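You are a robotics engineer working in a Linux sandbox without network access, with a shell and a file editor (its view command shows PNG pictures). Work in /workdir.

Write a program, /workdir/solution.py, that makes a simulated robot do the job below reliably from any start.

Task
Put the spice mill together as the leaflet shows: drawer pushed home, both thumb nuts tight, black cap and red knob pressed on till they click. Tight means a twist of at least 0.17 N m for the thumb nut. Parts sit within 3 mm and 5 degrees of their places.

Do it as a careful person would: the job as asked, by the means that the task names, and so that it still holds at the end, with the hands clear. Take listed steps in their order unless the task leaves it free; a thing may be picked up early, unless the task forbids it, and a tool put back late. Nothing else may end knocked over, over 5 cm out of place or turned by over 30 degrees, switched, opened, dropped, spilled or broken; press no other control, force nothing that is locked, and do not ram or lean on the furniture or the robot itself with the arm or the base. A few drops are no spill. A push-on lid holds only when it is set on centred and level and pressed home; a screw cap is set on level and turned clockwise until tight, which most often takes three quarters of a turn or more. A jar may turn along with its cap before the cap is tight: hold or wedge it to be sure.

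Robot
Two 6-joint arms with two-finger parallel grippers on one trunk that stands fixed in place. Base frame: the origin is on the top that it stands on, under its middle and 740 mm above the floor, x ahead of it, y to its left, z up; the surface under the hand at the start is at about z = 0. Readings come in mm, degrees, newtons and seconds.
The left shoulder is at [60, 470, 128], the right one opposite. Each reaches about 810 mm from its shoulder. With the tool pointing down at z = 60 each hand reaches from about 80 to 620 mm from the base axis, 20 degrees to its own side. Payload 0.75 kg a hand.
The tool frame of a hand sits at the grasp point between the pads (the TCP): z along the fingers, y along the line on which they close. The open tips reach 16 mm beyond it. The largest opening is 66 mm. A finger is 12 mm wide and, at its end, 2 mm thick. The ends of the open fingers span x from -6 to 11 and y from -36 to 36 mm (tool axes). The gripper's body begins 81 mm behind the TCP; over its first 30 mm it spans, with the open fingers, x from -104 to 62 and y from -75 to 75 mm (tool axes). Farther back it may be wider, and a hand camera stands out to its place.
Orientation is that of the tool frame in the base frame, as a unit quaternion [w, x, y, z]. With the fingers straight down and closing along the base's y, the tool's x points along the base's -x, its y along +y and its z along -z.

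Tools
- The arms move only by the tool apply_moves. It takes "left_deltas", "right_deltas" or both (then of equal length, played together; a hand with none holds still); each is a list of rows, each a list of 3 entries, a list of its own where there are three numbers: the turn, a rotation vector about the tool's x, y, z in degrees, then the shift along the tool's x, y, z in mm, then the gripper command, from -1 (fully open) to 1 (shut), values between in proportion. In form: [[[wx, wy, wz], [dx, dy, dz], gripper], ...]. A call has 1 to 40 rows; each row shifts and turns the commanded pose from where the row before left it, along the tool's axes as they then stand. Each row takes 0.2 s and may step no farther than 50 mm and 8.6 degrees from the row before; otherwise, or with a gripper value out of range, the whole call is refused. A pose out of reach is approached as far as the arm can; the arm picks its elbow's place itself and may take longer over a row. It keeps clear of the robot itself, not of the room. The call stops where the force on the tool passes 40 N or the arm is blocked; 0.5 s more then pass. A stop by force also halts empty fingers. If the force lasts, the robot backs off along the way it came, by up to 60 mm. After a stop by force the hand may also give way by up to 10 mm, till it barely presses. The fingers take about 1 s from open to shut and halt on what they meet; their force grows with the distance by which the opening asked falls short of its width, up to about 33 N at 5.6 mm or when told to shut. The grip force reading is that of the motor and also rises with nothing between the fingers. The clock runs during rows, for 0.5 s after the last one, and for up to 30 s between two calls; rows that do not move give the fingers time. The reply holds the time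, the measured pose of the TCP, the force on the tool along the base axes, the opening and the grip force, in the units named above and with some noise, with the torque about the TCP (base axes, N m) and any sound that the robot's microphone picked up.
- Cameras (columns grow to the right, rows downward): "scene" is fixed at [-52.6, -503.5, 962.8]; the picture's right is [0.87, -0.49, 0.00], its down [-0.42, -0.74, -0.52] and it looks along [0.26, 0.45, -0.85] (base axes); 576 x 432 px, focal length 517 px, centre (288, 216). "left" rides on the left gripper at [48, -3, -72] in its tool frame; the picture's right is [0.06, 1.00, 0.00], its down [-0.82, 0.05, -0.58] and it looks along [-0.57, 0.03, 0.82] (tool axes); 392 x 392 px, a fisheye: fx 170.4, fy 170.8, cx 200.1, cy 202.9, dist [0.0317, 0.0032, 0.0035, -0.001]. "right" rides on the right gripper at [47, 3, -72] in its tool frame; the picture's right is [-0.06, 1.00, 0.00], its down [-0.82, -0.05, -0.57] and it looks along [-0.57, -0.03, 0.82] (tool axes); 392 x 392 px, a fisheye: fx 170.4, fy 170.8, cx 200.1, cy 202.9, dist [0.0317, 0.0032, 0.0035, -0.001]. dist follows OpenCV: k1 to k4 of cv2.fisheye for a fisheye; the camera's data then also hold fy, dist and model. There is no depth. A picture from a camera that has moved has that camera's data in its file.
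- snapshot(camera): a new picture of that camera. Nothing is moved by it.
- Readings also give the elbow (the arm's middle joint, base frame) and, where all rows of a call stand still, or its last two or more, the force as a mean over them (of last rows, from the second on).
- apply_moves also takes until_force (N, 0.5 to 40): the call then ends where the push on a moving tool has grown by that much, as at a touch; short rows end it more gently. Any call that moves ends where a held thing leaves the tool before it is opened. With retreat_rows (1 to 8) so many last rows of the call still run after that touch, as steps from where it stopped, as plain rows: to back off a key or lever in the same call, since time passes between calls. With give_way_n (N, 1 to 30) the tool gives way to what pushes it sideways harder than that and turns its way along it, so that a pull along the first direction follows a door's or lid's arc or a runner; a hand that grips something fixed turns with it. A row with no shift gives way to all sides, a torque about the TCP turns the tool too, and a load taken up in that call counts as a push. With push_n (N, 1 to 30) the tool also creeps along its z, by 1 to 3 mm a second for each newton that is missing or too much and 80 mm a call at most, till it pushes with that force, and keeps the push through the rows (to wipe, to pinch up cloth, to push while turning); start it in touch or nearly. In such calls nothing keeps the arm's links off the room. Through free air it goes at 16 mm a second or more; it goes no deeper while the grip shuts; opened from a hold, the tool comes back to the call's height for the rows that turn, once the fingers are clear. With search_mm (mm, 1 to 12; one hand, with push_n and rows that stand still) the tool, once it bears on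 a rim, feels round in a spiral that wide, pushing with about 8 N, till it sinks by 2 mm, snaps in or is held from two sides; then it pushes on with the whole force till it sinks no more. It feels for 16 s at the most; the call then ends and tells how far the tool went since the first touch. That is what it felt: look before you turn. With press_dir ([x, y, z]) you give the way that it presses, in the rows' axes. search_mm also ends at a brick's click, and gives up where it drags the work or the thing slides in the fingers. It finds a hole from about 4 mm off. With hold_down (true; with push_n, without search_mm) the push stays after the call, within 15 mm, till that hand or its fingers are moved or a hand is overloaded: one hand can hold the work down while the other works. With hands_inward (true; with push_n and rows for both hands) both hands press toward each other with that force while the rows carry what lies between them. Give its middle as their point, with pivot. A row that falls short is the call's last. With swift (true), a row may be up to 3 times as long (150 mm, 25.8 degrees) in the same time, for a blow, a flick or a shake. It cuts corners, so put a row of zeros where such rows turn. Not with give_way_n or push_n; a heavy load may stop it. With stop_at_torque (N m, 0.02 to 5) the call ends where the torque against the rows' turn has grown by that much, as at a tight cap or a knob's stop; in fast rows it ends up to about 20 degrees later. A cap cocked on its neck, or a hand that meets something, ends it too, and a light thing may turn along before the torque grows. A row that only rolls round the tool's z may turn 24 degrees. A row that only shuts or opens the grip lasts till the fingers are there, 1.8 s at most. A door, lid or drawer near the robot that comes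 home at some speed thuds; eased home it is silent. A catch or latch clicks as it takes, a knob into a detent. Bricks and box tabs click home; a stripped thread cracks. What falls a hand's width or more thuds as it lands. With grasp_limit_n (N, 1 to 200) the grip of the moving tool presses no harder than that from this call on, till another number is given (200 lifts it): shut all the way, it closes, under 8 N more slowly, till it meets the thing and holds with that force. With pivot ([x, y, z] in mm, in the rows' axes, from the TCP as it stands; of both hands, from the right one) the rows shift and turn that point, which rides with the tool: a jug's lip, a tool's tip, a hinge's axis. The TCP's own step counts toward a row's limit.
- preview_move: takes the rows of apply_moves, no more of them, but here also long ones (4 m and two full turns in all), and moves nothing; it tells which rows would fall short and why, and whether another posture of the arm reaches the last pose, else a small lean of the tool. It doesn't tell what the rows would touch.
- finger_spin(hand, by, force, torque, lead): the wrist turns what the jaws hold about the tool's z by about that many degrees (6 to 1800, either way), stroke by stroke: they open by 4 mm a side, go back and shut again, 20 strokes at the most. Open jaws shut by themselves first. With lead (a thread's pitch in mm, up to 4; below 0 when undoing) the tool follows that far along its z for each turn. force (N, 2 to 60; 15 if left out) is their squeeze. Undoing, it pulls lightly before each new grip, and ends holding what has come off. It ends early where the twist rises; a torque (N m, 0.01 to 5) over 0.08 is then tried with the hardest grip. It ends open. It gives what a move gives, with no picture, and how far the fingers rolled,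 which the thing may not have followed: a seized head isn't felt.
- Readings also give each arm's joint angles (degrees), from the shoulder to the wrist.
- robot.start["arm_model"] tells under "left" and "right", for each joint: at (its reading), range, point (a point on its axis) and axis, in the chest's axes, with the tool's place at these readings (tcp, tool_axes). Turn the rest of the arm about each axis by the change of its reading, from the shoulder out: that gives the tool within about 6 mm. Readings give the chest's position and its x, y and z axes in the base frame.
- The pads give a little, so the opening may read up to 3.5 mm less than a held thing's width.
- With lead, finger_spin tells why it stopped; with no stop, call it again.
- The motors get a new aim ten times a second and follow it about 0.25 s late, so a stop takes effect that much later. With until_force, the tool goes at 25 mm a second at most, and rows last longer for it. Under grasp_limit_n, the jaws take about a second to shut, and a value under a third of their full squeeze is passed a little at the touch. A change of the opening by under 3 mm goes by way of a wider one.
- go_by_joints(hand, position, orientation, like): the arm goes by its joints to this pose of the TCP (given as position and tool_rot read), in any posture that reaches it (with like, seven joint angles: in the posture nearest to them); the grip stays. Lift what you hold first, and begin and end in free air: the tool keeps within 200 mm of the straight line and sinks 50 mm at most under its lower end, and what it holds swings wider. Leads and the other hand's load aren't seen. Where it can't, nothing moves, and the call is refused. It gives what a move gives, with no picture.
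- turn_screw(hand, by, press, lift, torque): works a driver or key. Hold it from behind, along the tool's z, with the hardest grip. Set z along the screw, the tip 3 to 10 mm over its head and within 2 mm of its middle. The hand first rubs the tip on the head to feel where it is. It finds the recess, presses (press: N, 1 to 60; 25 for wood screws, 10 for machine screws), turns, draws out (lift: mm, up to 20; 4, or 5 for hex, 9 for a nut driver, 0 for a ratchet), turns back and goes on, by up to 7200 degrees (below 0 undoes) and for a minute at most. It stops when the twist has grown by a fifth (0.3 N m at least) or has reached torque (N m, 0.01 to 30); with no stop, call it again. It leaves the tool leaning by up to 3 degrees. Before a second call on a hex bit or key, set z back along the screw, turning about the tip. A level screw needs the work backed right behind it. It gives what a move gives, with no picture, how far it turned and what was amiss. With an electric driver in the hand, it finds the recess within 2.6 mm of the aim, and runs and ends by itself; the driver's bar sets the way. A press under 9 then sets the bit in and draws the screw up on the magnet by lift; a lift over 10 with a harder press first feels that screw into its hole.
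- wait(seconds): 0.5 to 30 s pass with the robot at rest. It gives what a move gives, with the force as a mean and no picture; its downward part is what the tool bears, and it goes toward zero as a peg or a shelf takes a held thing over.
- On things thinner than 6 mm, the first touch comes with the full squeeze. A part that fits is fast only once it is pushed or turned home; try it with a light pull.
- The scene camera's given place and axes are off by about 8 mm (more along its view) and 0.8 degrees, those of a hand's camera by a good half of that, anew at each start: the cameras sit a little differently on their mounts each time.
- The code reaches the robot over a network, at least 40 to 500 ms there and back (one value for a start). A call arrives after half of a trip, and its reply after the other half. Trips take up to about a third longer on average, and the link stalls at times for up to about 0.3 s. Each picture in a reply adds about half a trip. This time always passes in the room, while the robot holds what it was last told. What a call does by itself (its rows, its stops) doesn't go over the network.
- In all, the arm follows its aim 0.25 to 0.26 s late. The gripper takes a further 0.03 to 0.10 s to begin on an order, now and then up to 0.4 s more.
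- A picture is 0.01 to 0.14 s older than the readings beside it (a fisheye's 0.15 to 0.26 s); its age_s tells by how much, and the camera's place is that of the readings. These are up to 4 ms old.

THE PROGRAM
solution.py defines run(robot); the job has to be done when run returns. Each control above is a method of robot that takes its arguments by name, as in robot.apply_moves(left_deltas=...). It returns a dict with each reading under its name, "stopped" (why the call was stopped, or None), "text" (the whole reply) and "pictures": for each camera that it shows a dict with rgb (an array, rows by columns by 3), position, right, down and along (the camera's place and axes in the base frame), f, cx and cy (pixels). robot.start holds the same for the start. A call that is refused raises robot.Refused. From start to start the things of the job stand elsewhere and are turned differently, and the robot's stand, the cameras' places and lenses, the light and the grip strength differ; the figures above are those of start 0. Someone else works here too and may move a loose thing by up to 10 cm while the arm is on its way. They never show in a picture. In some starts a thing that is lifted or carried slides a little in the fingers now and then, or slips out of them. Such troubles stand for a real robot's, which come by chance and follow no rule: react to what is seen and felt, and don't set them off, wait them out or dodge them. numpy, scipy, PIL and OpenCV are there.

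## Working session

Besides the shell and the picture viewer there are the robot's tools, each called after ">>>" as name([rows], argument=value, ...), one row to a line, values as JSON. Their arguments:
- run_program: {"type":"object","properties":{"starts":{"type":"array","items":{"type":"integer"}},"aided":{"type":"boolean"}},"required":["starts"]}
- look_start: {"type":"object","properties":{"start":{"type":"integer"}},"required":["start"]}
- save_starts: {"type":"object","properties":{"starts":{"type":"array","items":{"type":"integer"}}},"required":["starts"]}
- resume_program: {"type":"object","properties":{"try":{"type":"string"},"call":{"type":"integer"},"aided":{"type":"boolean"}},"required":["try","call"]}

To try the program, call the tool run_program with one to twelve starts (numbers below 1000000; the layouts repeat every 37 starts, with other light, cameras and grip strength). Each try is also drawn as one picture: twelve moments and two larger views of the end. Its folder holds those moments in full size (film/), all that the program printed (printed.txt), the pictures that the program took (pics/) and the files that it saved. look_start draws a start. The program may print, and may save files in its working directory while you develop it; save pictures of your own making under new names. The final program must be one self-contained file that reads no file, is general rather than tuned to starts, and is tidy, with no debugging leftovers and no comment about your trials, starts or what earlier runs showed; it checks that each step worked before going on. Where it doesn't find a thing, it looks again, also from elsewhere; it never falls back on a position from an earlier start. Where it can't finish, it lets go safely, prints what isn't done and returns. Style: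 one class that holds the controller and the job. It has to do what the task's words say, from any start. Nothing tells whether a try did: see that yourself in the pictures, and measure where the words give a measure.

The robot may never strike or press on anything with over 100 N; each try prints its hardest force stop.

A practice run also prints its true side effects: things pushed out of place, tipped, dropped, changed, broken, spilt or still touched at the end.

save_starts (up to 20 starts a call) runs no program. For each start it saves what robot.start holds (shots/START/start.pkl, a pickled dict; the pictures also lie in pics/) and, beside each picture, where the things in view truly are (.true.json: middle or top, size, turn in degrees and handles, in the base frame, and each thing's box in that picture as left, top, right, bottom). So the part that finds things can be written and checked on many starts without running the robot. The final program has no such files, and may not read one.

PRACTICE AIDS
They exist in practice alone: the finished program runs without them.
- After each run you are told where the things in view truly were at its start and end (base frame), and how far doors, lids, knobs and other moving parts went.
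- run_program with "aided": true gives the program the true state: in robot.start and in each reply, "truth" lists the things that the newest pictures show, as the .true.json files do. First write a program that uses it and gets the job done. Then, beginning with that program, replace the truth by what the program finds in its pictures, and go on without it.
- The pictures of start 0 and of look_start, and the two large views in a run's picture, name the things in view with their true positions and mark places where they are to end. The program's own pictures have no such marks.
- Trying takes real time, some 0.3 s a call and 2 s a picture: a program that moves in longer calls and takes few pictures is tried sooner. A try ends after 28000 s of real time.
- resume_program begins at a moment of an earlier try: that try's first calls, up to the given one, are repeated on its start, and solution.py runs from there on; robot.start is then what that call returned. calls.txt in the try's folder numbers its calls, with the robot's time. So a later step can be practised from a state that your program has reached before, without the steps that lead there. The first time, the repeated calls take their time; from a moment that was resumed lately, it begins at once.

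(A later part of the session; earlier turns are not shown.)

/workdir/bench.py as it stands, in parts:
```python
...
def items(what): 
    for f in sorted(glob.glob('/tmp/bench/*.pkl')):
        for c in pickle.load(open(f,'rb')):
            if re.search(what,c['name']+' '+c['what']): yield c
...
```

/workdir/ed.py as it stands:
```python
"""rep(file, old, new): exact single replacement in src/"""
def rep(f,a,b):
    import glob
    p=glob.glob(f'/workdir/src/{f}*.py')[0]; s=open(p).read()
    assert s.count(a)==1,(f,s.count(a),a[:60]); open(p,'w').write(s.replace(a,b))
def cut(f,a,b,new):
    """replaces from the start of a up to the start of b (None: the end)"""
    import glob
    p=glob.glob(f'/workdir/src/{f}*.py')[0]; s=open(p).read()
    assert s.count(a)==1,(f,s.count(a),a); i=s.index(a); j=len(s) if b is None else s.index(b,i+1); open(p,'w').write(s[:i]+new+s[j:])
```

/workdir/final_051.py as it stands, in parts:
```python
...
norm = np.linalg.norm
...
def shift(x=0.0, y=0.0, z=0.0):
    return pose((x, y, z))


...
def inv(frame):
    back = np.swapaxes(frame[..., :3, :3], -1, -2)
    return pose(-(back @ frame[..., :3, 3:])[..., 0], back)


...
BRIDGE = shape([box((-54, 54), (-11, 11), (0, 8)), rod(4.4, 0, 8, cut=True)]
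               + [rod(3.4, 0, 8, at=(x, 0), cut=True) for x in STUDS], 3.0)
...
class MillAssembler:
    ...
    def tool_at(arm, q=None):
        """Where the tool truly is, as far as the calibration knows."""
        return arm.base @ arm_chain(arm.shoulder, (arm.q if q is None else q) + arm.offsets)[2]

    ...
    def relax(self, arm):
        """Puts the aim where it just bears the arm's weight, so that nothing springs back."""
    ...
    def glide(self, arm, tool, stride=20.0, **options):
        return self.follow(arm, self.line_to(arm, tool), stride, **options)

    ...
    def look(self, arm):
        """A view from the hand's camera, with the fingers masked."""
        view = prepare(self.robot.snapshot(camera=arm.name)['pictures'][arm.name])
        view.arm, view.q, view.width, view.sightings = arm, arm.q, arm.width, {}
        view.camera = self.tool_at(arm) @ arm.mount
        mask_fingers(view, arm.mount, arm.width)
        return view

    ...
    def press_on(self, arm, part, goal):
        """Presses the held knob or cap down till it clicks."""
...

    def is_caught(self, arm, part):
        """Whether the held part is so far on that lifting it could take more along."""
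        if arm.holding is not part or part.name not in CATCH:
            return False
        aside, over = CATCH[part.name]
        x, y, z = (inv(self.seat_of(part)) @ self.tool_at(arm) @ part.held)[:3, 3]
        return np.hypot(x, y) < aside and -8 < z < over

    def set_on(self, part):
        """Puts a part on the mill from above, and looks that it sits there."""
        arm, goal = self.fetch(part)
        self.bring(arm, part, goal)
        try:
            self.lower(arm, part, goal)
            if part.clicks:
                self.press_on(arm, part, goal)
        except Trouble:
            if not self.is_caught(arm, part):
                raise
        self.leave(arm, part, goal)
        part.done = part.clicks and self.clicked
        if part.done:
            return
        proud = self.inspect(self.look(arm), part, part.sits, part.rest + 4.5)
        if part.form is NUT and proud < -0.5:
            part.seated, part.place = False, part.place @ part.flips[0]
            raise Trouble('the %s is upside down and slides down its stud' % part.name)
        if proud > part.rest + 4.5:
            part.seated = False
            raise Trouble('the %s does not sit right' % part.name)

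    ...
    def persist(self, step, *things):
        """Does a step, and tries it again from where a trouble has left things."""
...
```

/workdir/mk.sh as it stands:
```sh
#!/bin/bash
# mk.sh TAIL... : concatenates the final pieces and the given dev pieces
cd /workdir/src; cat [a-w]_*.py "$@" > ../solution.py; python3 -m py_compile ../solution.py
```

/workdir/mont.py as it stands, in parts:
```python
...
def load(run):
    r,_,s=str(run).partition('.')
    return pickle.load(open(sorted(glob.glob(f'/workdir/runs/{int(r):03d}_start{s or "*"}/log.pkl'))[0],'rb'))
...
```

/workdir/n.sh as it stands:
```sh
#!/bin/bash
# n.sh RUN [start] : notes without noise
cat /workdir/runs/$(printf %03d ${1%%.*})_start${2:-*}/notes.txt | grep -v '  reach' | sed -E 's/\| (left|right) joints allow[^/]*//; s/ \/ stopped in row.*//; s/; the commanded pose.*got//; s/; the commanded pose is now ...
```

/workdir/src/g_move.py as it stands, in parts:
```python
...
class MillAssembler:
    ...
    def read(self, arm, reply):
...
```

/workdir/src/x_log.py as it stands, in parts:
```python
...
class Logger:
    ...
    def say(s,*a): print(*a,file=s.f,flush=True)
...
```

>>> run_program(starts=[213,214,215,216,217,218])

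```text
start 213: the program ran to its end; ended at 1129 s after 725 calls; force stops 0; side effects: none; picture: runs/052_start213/film.png
truly, at the start (base frame, mm): spice mill body middle [228.0, 44.0, 74.0], turned -90.0 degrees; mill drawer middle [212.0, 260.0, 35.0], turned 142.0 degrees; ring burr middle [235.0, 456.0, 17.0], turned 50.0 degrees; burr spindle middle [394.0, 240.0, 67.0], turned -92.0 degrees; copper hopper middle [414.0, 126.0, 23.0], turned 60.0 degrees; mill bridge middle [339.0, 355.0, 29.0], turned -92.0 degrees; spacer collar middle [457.0, -73.0, 9.0], turned 169.0 degrees; mill crank middle [336.0, -253.0, 21.0], turned 105.0 degrees; thumb nut middle [205.0, -232.0, 17.0], turned -154.0 degrees; thumb nut middle [305.0, -347.0, 17.0], turned 34.0 degrees; spindle cap middle [423.0, -343.0, 8.0], turned 15.0 degrees; crank knob middle [419.0, -121.0, 18.0], turned -123.0 degrees; mill crank board middle [285.0, -255.0, 5.0], turned -77.0 degrees; mill works board middle [322.0, 313.0, 12.0], turned -92.0 degrees; spice mill leaflet middle [602.0, 36.0, 133.0], turned -92.0 degrees
truly, at the end (base frame, mm): spice mill body middle [228.0, 44.0, 74.0], turned -90.0 degrees; mill drawer middle [240.0, 44.0, 33.0], turned -90.0 degrees; ring burr middle [256.0, 44.0, 80.0], turned -1.0 degrees; burr spindle middle [257.0, 43.0, 117.0], turned 179.0 degrees; copper hopper middle [256.0, 44.0, 104.0], turned -23.0 degrees; mill bridge middle [256.0, 43.0, 131.0], turned -90.0 degrees; spacer collar middle [257.0, 43.0, 145.0], turned 141.0 degrees; mill crank middle [256.0, 8.0, 161.0], turned -91.0 degrees; thumb nut middle [256.0, 2.0, 142.0], turned 176.0 degrees; thumb nut middle [256.0, 86.0, 142.0], turned 126.0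 degrees; spindle cap middle [258.0, 42.0, 176.0], turned -136.0 degrees; crank knob middle [256.0, -29.0, 171.0], turned -131.0 degrees; shipping label middle [245.0, 620.0, 75.0], turned -90.0 degrees; label feeder middle [271.0, 620.0, 38.0], turned -90.0 degrees; mill works board middle [322.0, 313.0, 12.0], turned -92.0 degrees; mill crank board middle [285.0, -255.0, 5.0], turned -77.0 degrees
The spice mill is put together.

start 214: the program ran to its end; ended at 1174 s after 703 calls; force stops 0; side effects: none; picture: runs/052_start214/film.png
truly, at the start (base frame, mm): spice mill body middle [277.0, 33.0, 74.0], turned -11.0 degrees; mill drawer middle [145.0, 236.0, 26.0], turned -170.0 degrees; ring burr middle [362.0, 521.0, 13.0], turned 82.0 degrees; burr spindle middle [365.0, 300.0, 67.0], turned -90.0 degrees; copper hopper middle [339.0, 202.0, 23.0], turned 73.0 degrees; mill bridge middle [305.0, 413.0, 29.0], turned -90.0 degrees; spacer collar middle [290.0, -361.0, 9.0], turned 175.0 degrees; mill crank middle [357.0, -282.0, 21.0], turned -152.0 degrees; thumb nut middle [163.0, 58.0, 7.0], turned 91.0 degrees; thumb nut middle [444.0, -203.0, 7.0], turned 152.0 degrees; spindle cap middle [266.0, -161.0, 18.0], turned -166.0 degrees; crank knob middle [184.0, -363.0, 18.0], turned -128.0 degrees; mill crank board middle [290.0, -210.0, 5.0], turned -90.0 degrees; spice mill leaflet middle [540.0, 49.0, 133.0], turned -85.0 degrees; mill works board middle [290.0, 370.0, 12.0], turned -90.0 degrees
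truly, at the end (base frame, mm): spice mill body middle [278.0, 33.0, 74.0], turned -11.0 degrees; mill drawer middle [280.0, 45.0, 33.0], turned -12.0 degrees; ring burr middle [283.0, 60.0, 80.0], turned 169.0 degrees; burr spindle middle [283.0, 61.0, 117.0], turned -98.0 degrees; copper hopper middle [283.0, 60.0, 104.0], turned -70.0 degrees; mill bridge middle [283.0, 61.0, 131.0], turned 169.0 degrees; spacer collar middle [283.0, 62.0, 144.0], turned 91.0 degrees; mill crank middle [317.0, 55.0, 162.0], turned -12.0 degrees; thumb nut middle [324.0, 52.0, 142.0], turned -88.0 degrees; thumb nut middle [242.0, 69.0, 142.0], turned 52.0 degrees; spindle cap middle [284.0, 62.0, 176.0], turned -55.0 degrees; crank knob middle [353.0, 47.0, 172.0], turned -36.0 degrees; mill works board middle [290.0, 370.0, 12.0], turned -90.0 degrees; shipping label middle [195.0, 670.0, 75.0], turned -90.0 degrees; label feeder middle [221.0, 670.0, 38.0], turned -90.0 degrees; mill crank board middle [290.0, -210.0, 5.0], turned -90.0 degrees
The spice mill is put together.

start 215: the program ran to its end; ended at 1507 s after 802 calls; force stops 0; side effects: none; picture: runs/052_start215/film.png
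truly, at the start (base frame, mm): spice mill body middle [329.0, 57.0, 74.0], turned -58.0 degrees; mill drawer middle [275.0, 287.0, 35.0], turned -1.0 degrees; ring burr middle [238.0, 460.0, 13.0], turned 3.0 degrees; burr spindle middle [415.0, 242.0, 67.0], turned -87.0 degrees; copper hopper middle [468.0, 452.0, 23.0], turned 163.0 degrees; mill bridge middle [350.0, 352.0, 29.0], turned -87.0 degrees; spacer collar middle [259.0, -119.0, 9.0], turned -101.0 degrees; mill crank middle [460.0, -164.0, 16.0], turned -106.0 degrees; thumb nut middle [179.0, 57.0, 7.0], turned -135.0 degrees; thumb nut middle [477.0, -56.0, 7.0], turned -158.0 degrees; spindle cap middle [204.0, -321.0, 8.0], turned -93.0 degrees; crank knob middle [394.0, -98.0, 18.0], turned 130.0 degrees; mill works board middle [337.0, 308.0, 12.0], turned -87.0 degrees; mill crank board middle [372.0, -271.0, 5.0], turned -85.0 degrees; spice mill leaflet middle [605.0, 30.0, 133.0], turned -90.0 degrees
truly, at the end (base frame, mm): spice mill body middle [329.0, 57.0, 74.0], turned -58.0 degrees; mill drawer middle [339.0, 62.0, 33.0], turned -59.0 degrees; ring burr middle [353.0, 71.0, 80.0], turned 122.0 degrees; burr spindle middle [353.0, 72.0, 117.0], turned 121.0 degrees; copper hopper middle [353.0, 71.0, 104.0], turned -101.0 degrees; mill bridge middle [353.0, 72.0, 131.0], turned 122.0 degrees; spacer collar middle [353.0, 72.0, 144.0], turned -46.0 degrees; mill crank middle [372.0, 43.0, 162.0], turned -58.0 degrees; thumb nut middle [330.0, 107.0, 142.0], turned -34.0 degrees; thumb nut middle [375.0, 35.0, 142.0], turned -154.0 degrees; spindle cap middle [353.0, 72.0, 176.0], turned 104.0 degrees; crank knob middle [391.0, 12.0, 172.0], turned 15.0 degrees; shipping label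 middle [245.0, 620.0, 75.0], turned -90.0 degrees; label feeder middle [271.0, 620.0, 38.0], turned -90.0 degrees; mill works board middle [337.0, 308.0, 12.0], turned -87.0 degrees; mill crank board middle [372.0, -271.0, 5.0], turned -85.0 degrees
The spice mill is put together.

start 216: the program ran to its end; ended at 1630 s after 844 calls; force stops 0; side effects: none; picture: runs/052_start216/film.png
truly, at the start (base frame, mm): spice mill body middle [315.0, 58.0, 74.0], turned 162.0 degrees; mill drawer middle [290.0, 466.0, 29.0], turned 0.0 degrees; ring burr middle [176.0, 386.0, 13.0], turned 7.0 degrees; burr spindle middle [415.0, 250.0, 67.0], turned -90.0 degrees; copper hopper middle [238.0, 253.0, 40.0], turned -92.0 degrees; mill bridge middle [355.0, 363.0, 29.0], turned -90.0 degrees; spacer collar middle [263.0, -129.0, 9.0], turned 105.0 degrees; mill crank middle [366.0, -323.0, 21.0], turned -12.0 degrees; thumb nut middle [208.0, -111.0, 7.0], turned 155.0 degrees; thumb nut middle [345.0, -383.0, 7.0], turned -79.0 degrees; spindle cap middle [314.0, -120.0, 8.0], turned -22.0 degrees; crank knob middle [439.0, -86.0, 18.0], turned 1.0 degrees; mill crank board middle [340.0, -260.0, 5.0], turned -90.0 degrees; mill works board middle [340.0, 320.0, 12.0], turned -90.0 degrees; spice mill leaflet middle [590.0, 67.0, 133.0], turned -91.0 degrees
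truly, at the end (base frame, mm): spice mill body middle [319.0, 59.0, 74.0], turned 159.0 degrees; mill drawer middle [316.0, 48.0, 33.0], turned 160.0 degrees; ring burr middle [309.0, 34.0, 80.0], turned 69.0 degrees; burr spindle middle [309.0, 34.0, 117.0], turned -114.0 degrees; copper hopper middle [310.0, 34.0, 104.0], turned 141.0 degrees; mill bridge middle [309.0, 34.0, 131.0], turned 159.0 degrees; spacer collar middle [309.0, 34.0, 145.0], turned 118.0 degrees; mill crank middle [277.0, 46.0, 161.0], turned 159.0 degrees; thumb nut middle [270.0, 48.0, 142.0], turned 155.0 degrees; thumb nut middle [349.0, 18.0, 142.0], turned 4.0 degrees; spindle cap middle [309.0, 34.0, 176.0], turned -130.0 degrees; crank knob middle [242.0, 59.0, 171.0], turned 125.0 degrees; shipping label middle [245.0, 620.0, 75.0], turned -90.0 degrees; label feeder middle [271.0, 620.0, 38.0], turned -90.0 degrees; mill works board middle [340.0, 320.0, 12.0], turned -90.0 degrees; mill crank board middle [340.0, -260.0, 5.0], turned -90.0 degrees
The spice mill is put together.

start 217: the program ran to its end; ended at 1105 s after 694 calls; force stops 0; side effects: none; picture: runs/052_start217/film.png
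truly, at the start (base frame, mm): spice mill body middle [360.0, 9.0, 74.0], turned 177.0 degrees; mill drawer middle [137.0, 246.0, 27.0], turned -125.0 degrees; ring burr middle [289.0, 203.0, 13.0], turned 37.0 degrees; burr spindle middle [365.0, 300.0, 67.0], turned -90.0 degrees; copper hopper middle [200.0, 471.0, 40.0], turned -53.0 degrees; mill bridge middle [305.0, 413.0, 29.0], turned -90.0 degrees; spacer collar middle [411.0, -330.0, 9.0], turned -81.0 degrees; mill crank middle [164.0, -123.0, 11.0], turned 81.0 degrees; thumb nut middle [238.0, 60.0, 7.0], turned -113.0 degrees; thumb nut middle [310.0, -335.0, 7.0], turned 179.0 degrees; spindle cap middle [257.0, 14.0, 8.0], turned 48.0 degrees; crank knob middle [163.0, -206.0, 18.0], turned -168.0 degrees; spice mill leaflet middle [554.0, 117.0, 133.0], turned -89.0 degrees; mill crank board middle [306.0, -204.0, 5.0], turned -89.0 degrees; mill works board middle [290.0, 370.0, 12.0], turned -90.0 degrees
truly, at the end (base frame, mm): spice mill body middle [361.0, 7.0, 74.0], turned 175.0 degrees; mill drawer middle [360.0, -5.0, 33.0], turned 175.0 degrees; ring burr middle [360.0, -21.0, 80.0], turned 85.0 degrees; burr spindle middle [360.0, -20.0, 117.0], turned -95.0 degrees; copper hopper middle [359.0, -22.0, 104.0], turned 105.0 degrees; mill bridge middle [360.0, -21.0, 131.0], turned 174.0 degrees; spacer collar middle [360.0, -20.0, 145.0], turned 64.0 degrees; mill crank middle [326.0, -18.0, 161.0], turned 176.0 degrees; thumb nut middle [317.0, -17.0, 142.0], turned -125.0 degrees; thumb nut middle [401.0, -24.0, 142.0], turned 5.0 degrees; spindle cap middle [360.0, -20.0, 176.0], turned 89.0 degrees; crank knob middle [289.0, -16.0, 172.0], turned 125.0 degrees; mill works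 board middle [290.0, 370.0, 12.0], turned -90.0 degrees; mill crank board middle [306.0, -204.0, 5.0], turned -89.0 degrees
The spice mill is put together.

start 218: the program ran to its end; ended at 1186 s after 755 calls; force stops 0; side effects: none; picture: runs/052_start218/film.png
truly, at the start (base frame, mm): spice mill body middle [343.0, 65.0, 74.0], turned 144.0 degrees; mill drawer middle [368.0, 225.0, 28.0], turned 93.0 degrees; ring burr middle [411.0, 468.0, 30.0], turned 41.0 degrees; burr spindle middle [406.0, 297.0, 67.0], turned -89.0 degrees; copper hopper middle [220.0, 350.0, 40.0], turned 104.0 degrees; mill bridge middle [345.0, 409.0, 29.0], turned -89.0 degrees; spacer collar middle [184.0, 86.0, 9.0], turned -77.0 degrees; mill crank middle [470.0, -351.0, 11.0], turned -133.0 degrees; thumb nut middle [350.0, -164.0, 17.0], turned 133.0 degrees; thumb nut middle [369.0, -89.0, 7.0], turned -167.0 degrees; spindle cap middle [300.0, -90.0, 8.0], turned -89.0 degrees; crank knob middle [238.0, -153.0, 18.0], turned -102.0 degrees; mill works board middle [330.0, 366.0, 12.0], turned -89.0 degrees; mill crank board middle [361.0, -233.0, 5.0], turned -91.0 degrees; spice mill leaflet middle [573.0, 151.0, 133.0], turned -87.0 degrees
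truly, at the end (base frame, mm): spice mill body middle [343.0, 64.0, 74.0], turned 144.0 degrees; mill drawer middle [337.0, 55.0, 33.0], turned 145.0 degrees; ring burr middle [327.0, 42.0, 80.0], turned -36.0 degrees; burr spindle middle [328.0, 42.0, 117.0], turned 146.0 degrees; copper hopper middle [328.0, 41.0, 104.0], turned -59.0 degrees; mill bridge middle [328.0, 42.0, 131.0], turned 144.0 degrees; spacer collar middle [328.0, 41.0, 145.0], turned -12.0 degrees; mill crank middle [299.0, 61.0, 161.0], turned 146.0 degrees; thumb nut middle [293.0, 67.0, 142.0], turned 131.0 degrees; thumb nut middle [361.0, 18.0, 142.0], turned 129.0 degrees; spindle cap middle [328.0, 41.0, 176.0], turned -105.0 degrees; crank knob middle [269.0, 82.0, 172.0], turned 158.0 degrees; mill works board middle [330.0, 366.0, 12.0], turned -89.0 degrees; label feeder middle [271.0, 670.0, 38.0], turned -90.0 degrees; mill crank board middle [361.0, -233.0, 5.0], turned -91.0 degrees
The spice mill is put together.
```

```bash
cd /workdir && cat > /tmp/ends.py <<'EOF'
import numpy as np
# body(x,y,yaw) drawer(x,y,z,yaw) ring spindle hopper bridge spacer crank nut nut cap knob
E={207:[(294,51,-73),(305,54,33,-73),(321,59,80,17),(320,59,117),(321,59,104),(320,59,131,-72),(320,60,144),(331,26,162,-72),(333,19,142),(308,99,142),(320,59,176),(343,-8,172)],
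208:[(364,22,-108),(376,19,33,-108),(391,14,80,72),(391,14,117),(391,13,104),(391,15,131,73),(391,14,144),(380,-19,161,-109),(404,54,142),(378,-26,142),(391,14,176),(368,-53,172)],
209:[(353,45,158),(349,34,33,159),(343,19,80,-22),(343,19,117),(343,18,104),(343,19,131,-21),(343,19,144),(311,32,162,159),(304,34,142),(382,4,142),(343,19,176),(277,45,172)],
210:[(207,-15,-102),(218,-17,33,-103),(234,-20,80,-102),(234,-20,117),(234,-20,104),(233,-19,131,-102),(233,-20,144),(227,-54,162,-102),(225,-61,142),(242,21,142),(234,-20,176),(219,-90,172)],
211:[(387,91,96),(376,91,33,96),(361,88,80,6),(361,88,117),(361,88,104),(361,88,131,-84),(361,87,144),(356,122,161,98),(356,130,142),(365,47,142),(361,88,176),(351,158,172)],
212:[(230,56,-55),(239,63,33,-55),(252,72,80,35),(253,71,117),(253,71,104),(252,71,131,-55),(253,71,144),(273,42,161,-54),(228,106,142),(276,37,142),(254,70,176),(294,12,171)],
213:[(228,44,-90),(240,44,33,-90),(256,44,80,-1),(257,43,117),(256,44,104),(256,43,131,-90),(257,43,145),(256,8,161,-91),(256,2,142),(256,86,142),(258,42,176),(256,-29,171)],
214:[(278,33,-11),(280,45,33,-12),(283,60,80,169),(283,61,117),(283,60,104),(283,61,131,169),(283,62,144),(317,55,162,-12),(324,52,142),(242,69,142),(284,62,176),(353,47,172)],
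215:[(329,57,-58),(339,62,33,-59),(353,71,80,122),(353,72,117),(353,71,104),(353,72,131,122),(353,72,144),(372,43,162,-58),(330,107,142),(375,35,142),(353,72,176),(391,12,172)],
216:[(319,59,159),(316,48,33,160),(309,34,80,69),(309,34,117),(310,34,104),(309,34,131,159),(309,34,145),(277,46,161,159),(270,48,142),(349,18,142),(309,34,176),(242,59,171)],
217:[(361,7,175),(360,-5,33,175),(360,-21,80,85),(360,-20,117),(359,-22,104),(360,-21,131,174),(360,-20,145),(326,-18,161,176),(317,-17,142),(401,-24,142),(360,-20,176),(289,-16,172)],
218:[(343,64,144),(337,55,33,145),(327,42,80,-36),(328,42,117),(328,41,104),(328,42,131,144),(328,41,145),(299,61,161,146),(293,67,142),(361,18,142),(328,41,176),(269,82,172)]}
names='drawer ring spindle hopper bridge spacer crank nut nut cap knob'.split()
goal=dict(drawer=(0,-16.5),crank=(34,0),knob=(70,0))
print('start',*['%11s'%n for n in names],'crank yaw')
for s,e in E.items():
    a=np.radians(e[0][2]); ex=np.array([np.cos(a),np.sin(a)]); ey=np.array([-ex[1],ex[0]])
    n1,n2=np.array(e[8][:2],float),np.array(e[9][:2],float); d=(n1-n2)*np.sign((n1-n2)@ex); ex=ex+d/84; ex/=np.linalg.norm(ex); ey=np.array([-ex[1],ex[0]])
    o=(np.array(e[0][:2])+27.5*ey+n1+n2+e[2][:2])/4
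    row=[]
    for n,p in zip(names,e[1:]):
        q=np.array([(p[:2]-o)@ex,(p[:2]-o)@ey]); q-=(np.sign(q[0])*42,0) if n=='nut' else goal.get(n,(0,0))
        row.append('%5.1f,%5.1f'%tuple(q))
    print(s,' ',*row,e[7][3]-e[0][2])
EOF
python3 /tmp/ends.py; grep -il "goal\|place" shots/*/pics/*.true.json 2>/dev/null | head -2; ls shots | head -3
```

```text
start      drawer        ring     spindle      hopper      bridge      spacer       crank         nut         nut         cap        knob crank yaw
207     0.2,  0.1   0.2,  0.4  -0.1, -0.6   0.2,  0.4  -0.1, -0.6  -1.1, -0.3   0.6,  0.2  -0.1,  0.1   0.1, -0.2  -0.1, -0.6   0.7,  1.6 1
208    -0.3,  0.9  -0.2,  0.2  -0.2,  0.2   0.8,  0.5  -1.1, -0.1  -0.2,  0.2   0.6, -0.1  -0.2,  0.2  -0.1,  0.2  -0.2,  0.2   0.6, -1.0 -1
209    -0.1,  0.4  -0.1,  0.1  -0.1,  0.1  -0.4,  1.0  -0.1,  0.1  -0.1,  0.1   0.5, -0.3  -0.3,  0.4   0.2, -0.3  -0.1,  0.1   0.9,  0.1 1
210     0.1,  0.5  -0.2,  0.2  -0.2,  0.2  -0.2,  0.2  -1.0, -1.0  -0.0, -0.7   0.5,  0.4  -0.2, -0.2   0.0, -0.4  -0.2,  0.2   1.4, -0.1 0
211     1.1,  0.7  -0.3, -0.6  -0.3, -0.6  -0.3, -0.6  -0.3, -0.6  -1.3, -0.4   0.0,  0.8  -0.0, -0.0   0.5, -0.2  -0.3, -0.6   0.3,  2.0 2
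212    -0.4,  0.8  -0.3,  0.1   1.1,  0.3   1.1,  0.3   0.5, -0.5   1.1,  0.3   2.3,  0.1   0.0, -0.2   0.1, -0.3   2.4,  0.6   2.9,  0.2 1
213    -0.0,  0.6   0.0,  0.1   1.0,  1.1   0.0,  0.1   1.0,  0.1   1.0,  1.1   2.0,  0.1   0.0,  0.1   0.0,  0.1   2.0,  2.1   3.0,  0.1 -1
214    -0.0,  0.9  -0.1, -0.3  -0.3,  0.7  -0.1, -0.3  -0.3,  0.7  -0.4,  1.7   0.3,  1.5  -0.3, -0.0  -0.0,  0.5   0.5,  1.9   1.1,  0.8 -1
215     0.6,  0.1   0.3,  0.3  -0.5,  0.8   0.3,  0.3  -0.5,  0.8  -0.5,  0.8   0.2,  1.6  -0.4, -0.1   0.5, -0.1  -0.5,  0.8   0.5,  1.2 0
216    -1.0,  0.4   0.5, -0.5   0.5, -0.5  -0.4, -0.9   0.5, -0.5   0.5, -0.5   0.7, -0.3  -0.1,  0.3  -0.6,  0.2   0.5, -0.5   2.0,  0.0 0
217     0.5,  0.9  -0.9,  0.3  -0.8, -0.7   0.0,  1.4  -0.9,  0.3  -0.8, -0.7  -0.7,  0.2   0.3,  0.0   0.0, -0.2  -0.8, -0.7   0.3,  1.4 1
218    -0.6,  0.2  -0.1,  0.1  -0.9, -0.5  -1.5,  0.4  -0.9, -0.5  -1.5,  0.4  -0.3,  1.1   0.1, -0.2   0.3, -0.4  -1.5,  0.4   0.3,  1.7 2
0
1
10
```

```bash
cd /workdir && cat > t_end.py <<'EOF'
import pickle,glob,sys,gc,numpy as np
for d in sorted(glob.glob('runs/04[3-8]_*')+glob.glob('runs/050_*')):
    try: L=pickle.load(open(d+'/log.pkl','rb'))
    except Exception: continue
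    T={}; nuts=[]
    for l in L['log'][-6:]:
        for t in l['truth'] or []: T[t['name']]=t
        n=[t for t in l['truth'] or [] if t['name']=='thumb nut']
        if len(n)==2: nuts=n
    del L; gc.collect()
    if 'spindle cap' not in T or T['spindle cap']['centre'][2]<170 or not nuts: continue
    b=T['spice mill body']; a=np.radians(b['yaw']); ex=np.array([np.cos(a),np.sin(a)]); ey=np.array([-ex[1],ex[0]])
    o=(np.array(b['centre'][:2])+27.5*ey+sum(np.array(n['centre'][:2]) for n in nuts))/3
    def f(n,gx=0):
        if n not in T: return ' '*16
        p=np.array(T[n]['centre'][:2])-o; return '%4.1f,%4.1f t%s'%(p@ex-gx,p@ey,T[n]['tilt'])
    print(d[5:8]+'.'+d[14:].ljust(3),'bridge',f('mill bridge'),'| spindle',f('burr spindle'),'| crank',f('mill crank',34),'| cap',f('spindle cap'),'| knob',f('crank knob',70))
print(T['mill crank'])
EOF
python3 t_end.py
```

```text
043.29  bridge -0.1,-0.0 t0 | spindle -0.1,-0.0 t1 | crank  1.2, 1.8 t4 | cap  0.7, 1.2 t1 | knob  1.9, 1.8 t4
043.33  bridge  0.4,-0.6 t0 | spindle  0.4,-0.6 t1 | crank  2.2,-0.6 t4 | cap  1.2,-0.1 t1 | knob  2.6,-1.3 t4
043.34  bridge -0.4, 0.0 t0 | spindle -0.4, 0.0 t0 | crank  0.1,-1.1 t4 | cap -0.4, 0.0 t0 | knob  0.2,-0.7 t4
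043.35  bridge -0.2,-0.5 t0 | spindle -0.2,-0.5 t0 | crank  0.3, 0.2 t4 | cap -0.2,-0.5 t0 | knob  0.7, 0.1 t4
043.36  bridge -0.1, 1.0 t0 | spindle -0.1, 1.0 t1 | crank -0.1, 0.8 t4 | cap -0.5, 1.9 t1 | knob  0.5,-0.4 t4
043.5   bridge  0.4, 1.0 t0 | spindle  0.4, 1.0 t1 | crank  0.8, 1.4 t4 | cap  1.2, 2.2 t1 | knob  2.3, 1.3 t4
044.37  bridge  1.0, 0.2 t0 | spindle -0.0,-0.8 t1 | crank  1.0,-0.8 t4 | cap  1.0,-0.8 t1 | knob  1.0, 0.2 t4
044.38  bridge -0.0,-0.1 t0 | spindle -0.0,-0.1 t1 | crank  1.0,-0.6 t4 | cap  1.0,-0.2 t1 | knob  2.1,-0.2 t4
044.40  bridge -1.0, 0.6 t0 | spindle -0.2, 1.1 t1 | crank -0.1, 0.0 t4 | cap -0.2, 1.1 t1 | knob  1.2,-0.4 t4
044.43  bridge  0.6, 0.0 t0 | spindle  0.6, 0.0 t2 | crank  1.9, 0.6 t4 | cap  2.5, 0.3 t2 | knob  2.4, 0.3 t4
044.46  bridge  1.0,-0.2 t0 | spindle  0.9,-1.2 t1 | crank  3.0,-0.7 t4 | cap  1.9,-1.3 t2 | knob  3.1,-1.2 t4
044.47  bridge -1.0, 0.5 t0 | spindle -1.0,-0.5 t1 | crank  0.1,-1.3 t4 | cap -1.0,-0.5 t1 | knob  0.1,-2.0 t4
045.39  bridge  0.2, 0.7 t0 | spindle -0.5, 0.1 t0 | crank  1.0, 1.9 t4 | cap -0.5, 0.1 t0 | knob  1.3, 2.9 t4
045.41  bridge -0.6,-0.3 t0 | spindle -0.6,-0.3 t1 | crank -0.4,-0.8 t4 | cap -0.9,-1.3 t1 | knob  0.0,-0.8 t4
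045.44  bridge  0.2,-0.3 t0 | spindle  0.2,-0.3 t1 | crank  1.7, 0.1 t4 | cap  1.6,-0.6 t1 | knob  2.1, 1.1 t4
045.48  bridge  1.1,-0.1 t0 | spindle  0.2, 0.4 t1 | crank  1.5,-0.2 t4 | cap  1.5, 0.8 t1 | knob  2.2,-0.3 t4
045.50  bridge -0.8,-0.6 t0 | spindle  0.0,-0.0 t0 | crank  0.7,-0.2 t4 | cap  0.0,-0.0 t0 | knob  1.3,-1.4 t4
045.51  bridge -0.4,-0.7 t0 | spindle  0.6,-0.4 t1 | crank  1.0,-2.2 t4 | cap  0.8,-1.4 t1 | knob  1.1,-2.4 t4
047.131 bridge -0.5, 0.2 t0 | spindle  0.3, 1.4 t1 | crank  1.0, 1.0 t3 | cap  0.3, 1.4 t1 | knob  0.7, 0.8 t3
047.132 bridge  0.6, 0.1 t0 | spindle -0.4,-0.1 t0 | crank  0.1, 0.5 t4 | cap -0.4,-0.1 t0 | knob  0.6, 1.5 t4
048.134 bridge  0.7, 1.1 t0 | spindle  0.0,-0.1 t0 | crank  0.5,-0.0 t4 | cap  0.0,-0.1 t0 | knob  1.2,-0.3 t4
048.136 bridge  1.2,-0.4 t0 | spindle  0.2,-0.6 t1 | crank  1.7, 0.8 t4 | cap  1.2,-0.4 t1 | knob  2.4, 1.4 t4
048.137 bridge  0.1,-0.1 t0 | spindle -0.9,-0.1 t0 | crank  0.3, 0.9 t4 | cap -0.8, 0.9 t0 | knob  0.5, 0.7 t4
048.148 bridge -1.0,-1.2 t0 | spindle -1.0,-0.2 t0 | crank  0.0, 0.8 t4 | cap -1.0,-0.2 t0 | knob  0.0, 0.8 t4
048.169 bridge  0.6, 0.1 t0 | spindle  0.6, 0.1 t1 | crank  1.3,-0.3 t4 | cap  0.8,-0.9 t1 | knob  2.0,-0.3 t4
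050.141 bridge -0.1,-0.5 t0 | spindle -0.1,-0.5 t0 | crank  0.1,-0.6 t4 | cap -0.1,-0.5 t0 | knob  0.9,-0.0 t4
050.52  bridge  0.7, 1.3 t0 | spindle  0.9, 0.3 t1 | crank  2.6, 1.3 t4 | cap  1.9, 0.5 t1 | knob  3.2, 2.6 t4
050.53  bridge -0.3, 0.5 t0 | spindle -0.3, 0.5 t1 | crank -0.2, 1.1 t4 | cap -1.4, 1.4 t1 | knob  0.0, 0.9 t4
050.54  bridge -0.7, 0.6 t0 | spindle -0.7, 0.6 t1 | crank  0.4, 0.1 t4 | cap  0.2, 0.9 t1 | knob  0.6,-0.2 t4
050.55  bridge  0.6, 1.2 t0 | spindle  0.6, 1.2 t1 | crank  1.7, 0.7 t4 | cap  1.6, 1.3 t1 | knob  2.9, 0.3 t4
050.56  bridge -0.2,-0.5 t0 | spindle -0.2, 0.5 t1 | crank  1.8, 1.1 t4 | cap  0.8, 0.5 t1 | knob  1.8, 0.8 t4
{'name': 'mill crank', 'centre': [323.0, 25.0, 161.0], 'size': [90.0, 21.0, 21.0], 'yaw': -90.0, 'tilt': 4, 'foot_top_z': [148.0, 175.0]}
```

```bash
cd /workdir && cat > /tmp/s.py <<'EOF'
import re,glob,numpy as np
for f in sorted(glob.glob('/workdir/runs/04[3-8]_*/notes.txt')+glob.glob('/workdir/runs/050_*/notes.txt')):
    s=open(f).read(); b=re.findall(r'bridge inspect \S+ \[(.*?)\] true\[(.*?)\] y(\S+)',s)
    tail=s[s.rfind('CHECKPOINT 11'):]
    c=re.findall(r'crank crank \S+ \S+ (\S+) true\[(.*?)\] y(\S+)',tail)
    if b and c: print(f.split('/')[-2][:3]+'.'+f.split('/')[-2][9:].ljust(3),'bridge true',b[-1][1].split()[:2],'| crank seen',[(x[0],x[1].split()[1],x[2]) for x in c],'pinches',tail.count('pinched'))
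EOF
python3 /tmp/s.py; W=200 ./n.sh 50 52 | sed -n '/CHECKPOINT 11/,$p'; grep -n "SPINDLE_SQUARE\|DROOPING_CRANK" src/[a-w]_*.py | cut -c1-140
```

```text
043.29  bridge true ['-0.4', '0.9'] | crank seen [('2.18', '1.7', '2'), ('1.68', '1.7', '1')] pinches 1
043.33  bridge true ['-0.6', '0.5'] | crank seen [('-0.32', '-1.', '0')] pinches 0
043.34  bridge true ['-0.2', '0.4'] | crank seen [('-1.09', '-0.7', '0')] pinches 0
043.35  bridge true ['0.4', '0.'] | crank seen [('0.58', '0.1', '0')] pinches 0
043.36  bridge true ['0.1', '0.3'] | crank seen [('-1.13', '0.5', '-1')] pinches 0
043.5   bridge true ['0.6', '0.9'] | crank seen [('-0.22', '1.3', '-1')] pinches 0
044.37  bridge true ['-1.', '0.5'] | crank seen [('-12.04', '-6.5', '-11'), ('0.04', '-0.5', '1')] pinches 1
044.38  bridge true ['-0.1', '-0.4'] | crank seen [('4.21', '1.1', '5'), ('-0.50', '-0.9', '1')] pinches 1
044.40  bridge true ['-0.3', '-0.2'] | crank seen [('-0.99', '0.1', '-1')] pinches 0
044.43  bridge true ['1.2', '0.1'] | crank seen [('0.27', '0.5', '0')] pinches 0
044.46  bridge true ['0.9', '-0.5'] | crank seen [('10.39', '6.1', '10'), ('-0.12', '-1.', '0')] pinches 1
044.47  bridge true ['-0.5', '0.5'] | crank seen [('0.17', '-1.3', '-2')] pinches 0
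045.39  bridge true ['-1.', '0.8'] | crank seen [('1.06', '1.9', '2')] pinches 0
045.41  bridge true ['-0.5', '-0.6'] | crank seen [('-2.37', '-1.7', '-2'), ('-0.10', '-0.7', '0')] pinches 1
045.44  bridge true ['-0.5', '0.8'] | crank seen [('1.35', '0.4', '1')] pinches 0
045.48  bridge true ['1.', '0.7'] | crank seen [('-1.91', '-0.3', '0'), ('0.96', '-0.3', '0')] pinches 1
045.50  bridge true ['-1.4', '-0.1'] | crank seen [('-1.24', '-0.2', '-2')] pinches 0
045.51  bridge true ['-0.7', '0.1'] | crank seen [('-0.56', '-2.3', '-1')] pinches 0
047.131 bridge true ['-0.2', '-0.'] | crank seen [('-0.12', '0.7', '-1')] pinches 0
047.132 bridge true ['0.7', '0.1'] | crank seen [('0.02', '0.6', '2')] pinches 0
048.134 bridge true ['0.7', '1.'] | crank seen [('-0.43', '-0.2', '0')] pinches 0
048.136 bridge true ['1.4', '-0.6'] | crank seen [('1.39', '0.6', '1')] pinches 0
048.137 bridge true ['0.4', '-0.4'] | crank seen [('1.90', '0.6', '0'), ('0.13', '0.6', '-1')] pinches 1
048.148 bridge true ['-1.', '-1.5'] | crank seen [('0.52', '0.5', '1')] pinches 0
048.169 bridge true ['0.7', '0.1'] | crank seen [('-0.32', '-0.2', '0')] pinches 0
050.141 bridge true ['0.3', '-0.6'] | crank seen [('0.11', '-0.7', '0')] pinches 0
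050.52  bridge true ['1.2', '0.4'] | crank seen [('0.83', '1.4', '2')] pinches 0
050.53  bridge true ['0.1', '0.7'] | crank seen [('0.28', '1.2', '-1')] pinches 0
050.54  bridge true ['-1.', '1.1'] | crank seen [('-1.24', '-0.4', '-1')] pinches 0
050.55  bridge true ['-0.', '1.6'] | crank seen [('0.42', '1.1', '-1')] pinches 0
050.56  bridge true ['-0.5', '-0.5'] | crank seen [('1.87', '2.1', '2'), ('0.59', '1.1', '1')] pinches 1
CHECKPOINT 11 774
778 p188 1181s crank crank 0.65 0.25 0.83 true[ 36.4 1.4 161. ] y2 t4
782 p189 1190s drawer inspect 0.28 [ 0.77 2.66 0.05 5.36 0.02 -0.51] true[ 0.4 -16.1 33. ] y0 t0
END t 1195.9 cpu 92 real 1674 in calls 1523 MB 539
src/f_parts.py:8:SPINDLE_SQUARE, KNOB_ON_CRANK = np.array([0, 0, 164.5]), shift(CRANK_THROW, 0, 4)
src/f_parts.py:10:DROOPING_CRANK = shift(z=153) @ turn(3.5 * Y, HUB)
src/k_pick.py:123:        crank.sits = turn(Z * yaw) @ DROOPING_CRANK
src/k_pick.py:134:            rest = mill @ turn(Z * yaw) @ DROOPING_CRANK
src/m_screw.py:147:                self.pinch(SPINDLE_SQUARE, first + np.array([-25, 0, 25, 155, 180, 205]), 40,
src/m_screw.py:153:            width = self.pinch(SPINDLE_SQUARE, range(-twist, 360 - twist, 90), 22,
src/p_job.py:91:        mark = apply(DROOPING_CRANK @ KNOB_ON_CRANK, knob.usual_hold['grip'])
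```

```bash
cd /workdir && cp -r src src_051 && cat > /tmp/e.py <<'EOF'
from ed import *
rep('p_job','''    def is_caught(self, arm, part):
''','''    def take_up_play(self, arm):
        """Draws the held bridge against its studs, to offset the crank's pull on the spindle."""
        self.relax(arm)
        self.glide(arm, shift(*-4 * self.fixtures['mill'].place[:3, 0]) @ self.tool_at(arm), 2)

    def is_caught(self, arm, part):
''')
rep('p_job','''                self.press_on(arm, part, goal)
        except Trouble:
''','''                self.press_on(arm, part, goal)
            elif part.form is BRIDGE:
                self.take_up_play(arm)
        except Trouble:
''')
EOF
PYTHONPATH=. python3 /tmp/e.py; cat > src/x12.py <<'EOF'


class Short(Dev):
    def tell(s,arm,what):
        s.look(arm); T={t['name']:t for t in s.robot.truth}; b=T['spice mill body']; a=np.radians(b['yaw']); R=np.array([[np.cos(a),np.sin(a)],[-np.sin(a),np.cos(a)]])
        f=lambda n:(R@(np.array(T[n]['centre'][:2])-b['centre'][:2])-(0,27.5)).round(1) if n in T else None
        s.robot.say('PLAY',what,'body',b['centre'][:2],b['yaw'],'bridge',f('mill bridge'),T['mill bridge']['centre'][2],T['mill bridge']['tilt'],'ring',f('ring burr'),'spindle',f('burr spindle'),'hand',(inv(s.fixtures['mill'].place)@s.tool_at(arm))[:3,3].round(1),'F',(s.fixtures['mill'].place[:3,:3].T@arm.force).round())
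    def take_up_play(s,arm):
        s.tell(arm,'down')
        s.relax(arm); s.glide(arm,shift(*4*s.fixtures['mill'].place[:3,0])@s.tool_at(arm),2); s.tell(arm,'+4  ')
        super().take_up_play(arm); s.tell(arm,'-4  '); s.last_arm=arm
@guarded
def run(lg):
    m=Short(lg); m.persist(m.survey); m.parts=[p for p in m.parts]; m.persist(m.find_parts); m.views=[]
    for part in m.parts[1:5]: m.persist(m.install,part)
    m.tell(m.last_arm,'free')
EOF
./mk.sh x_log.py x12.py
```

```text
(no output)
```

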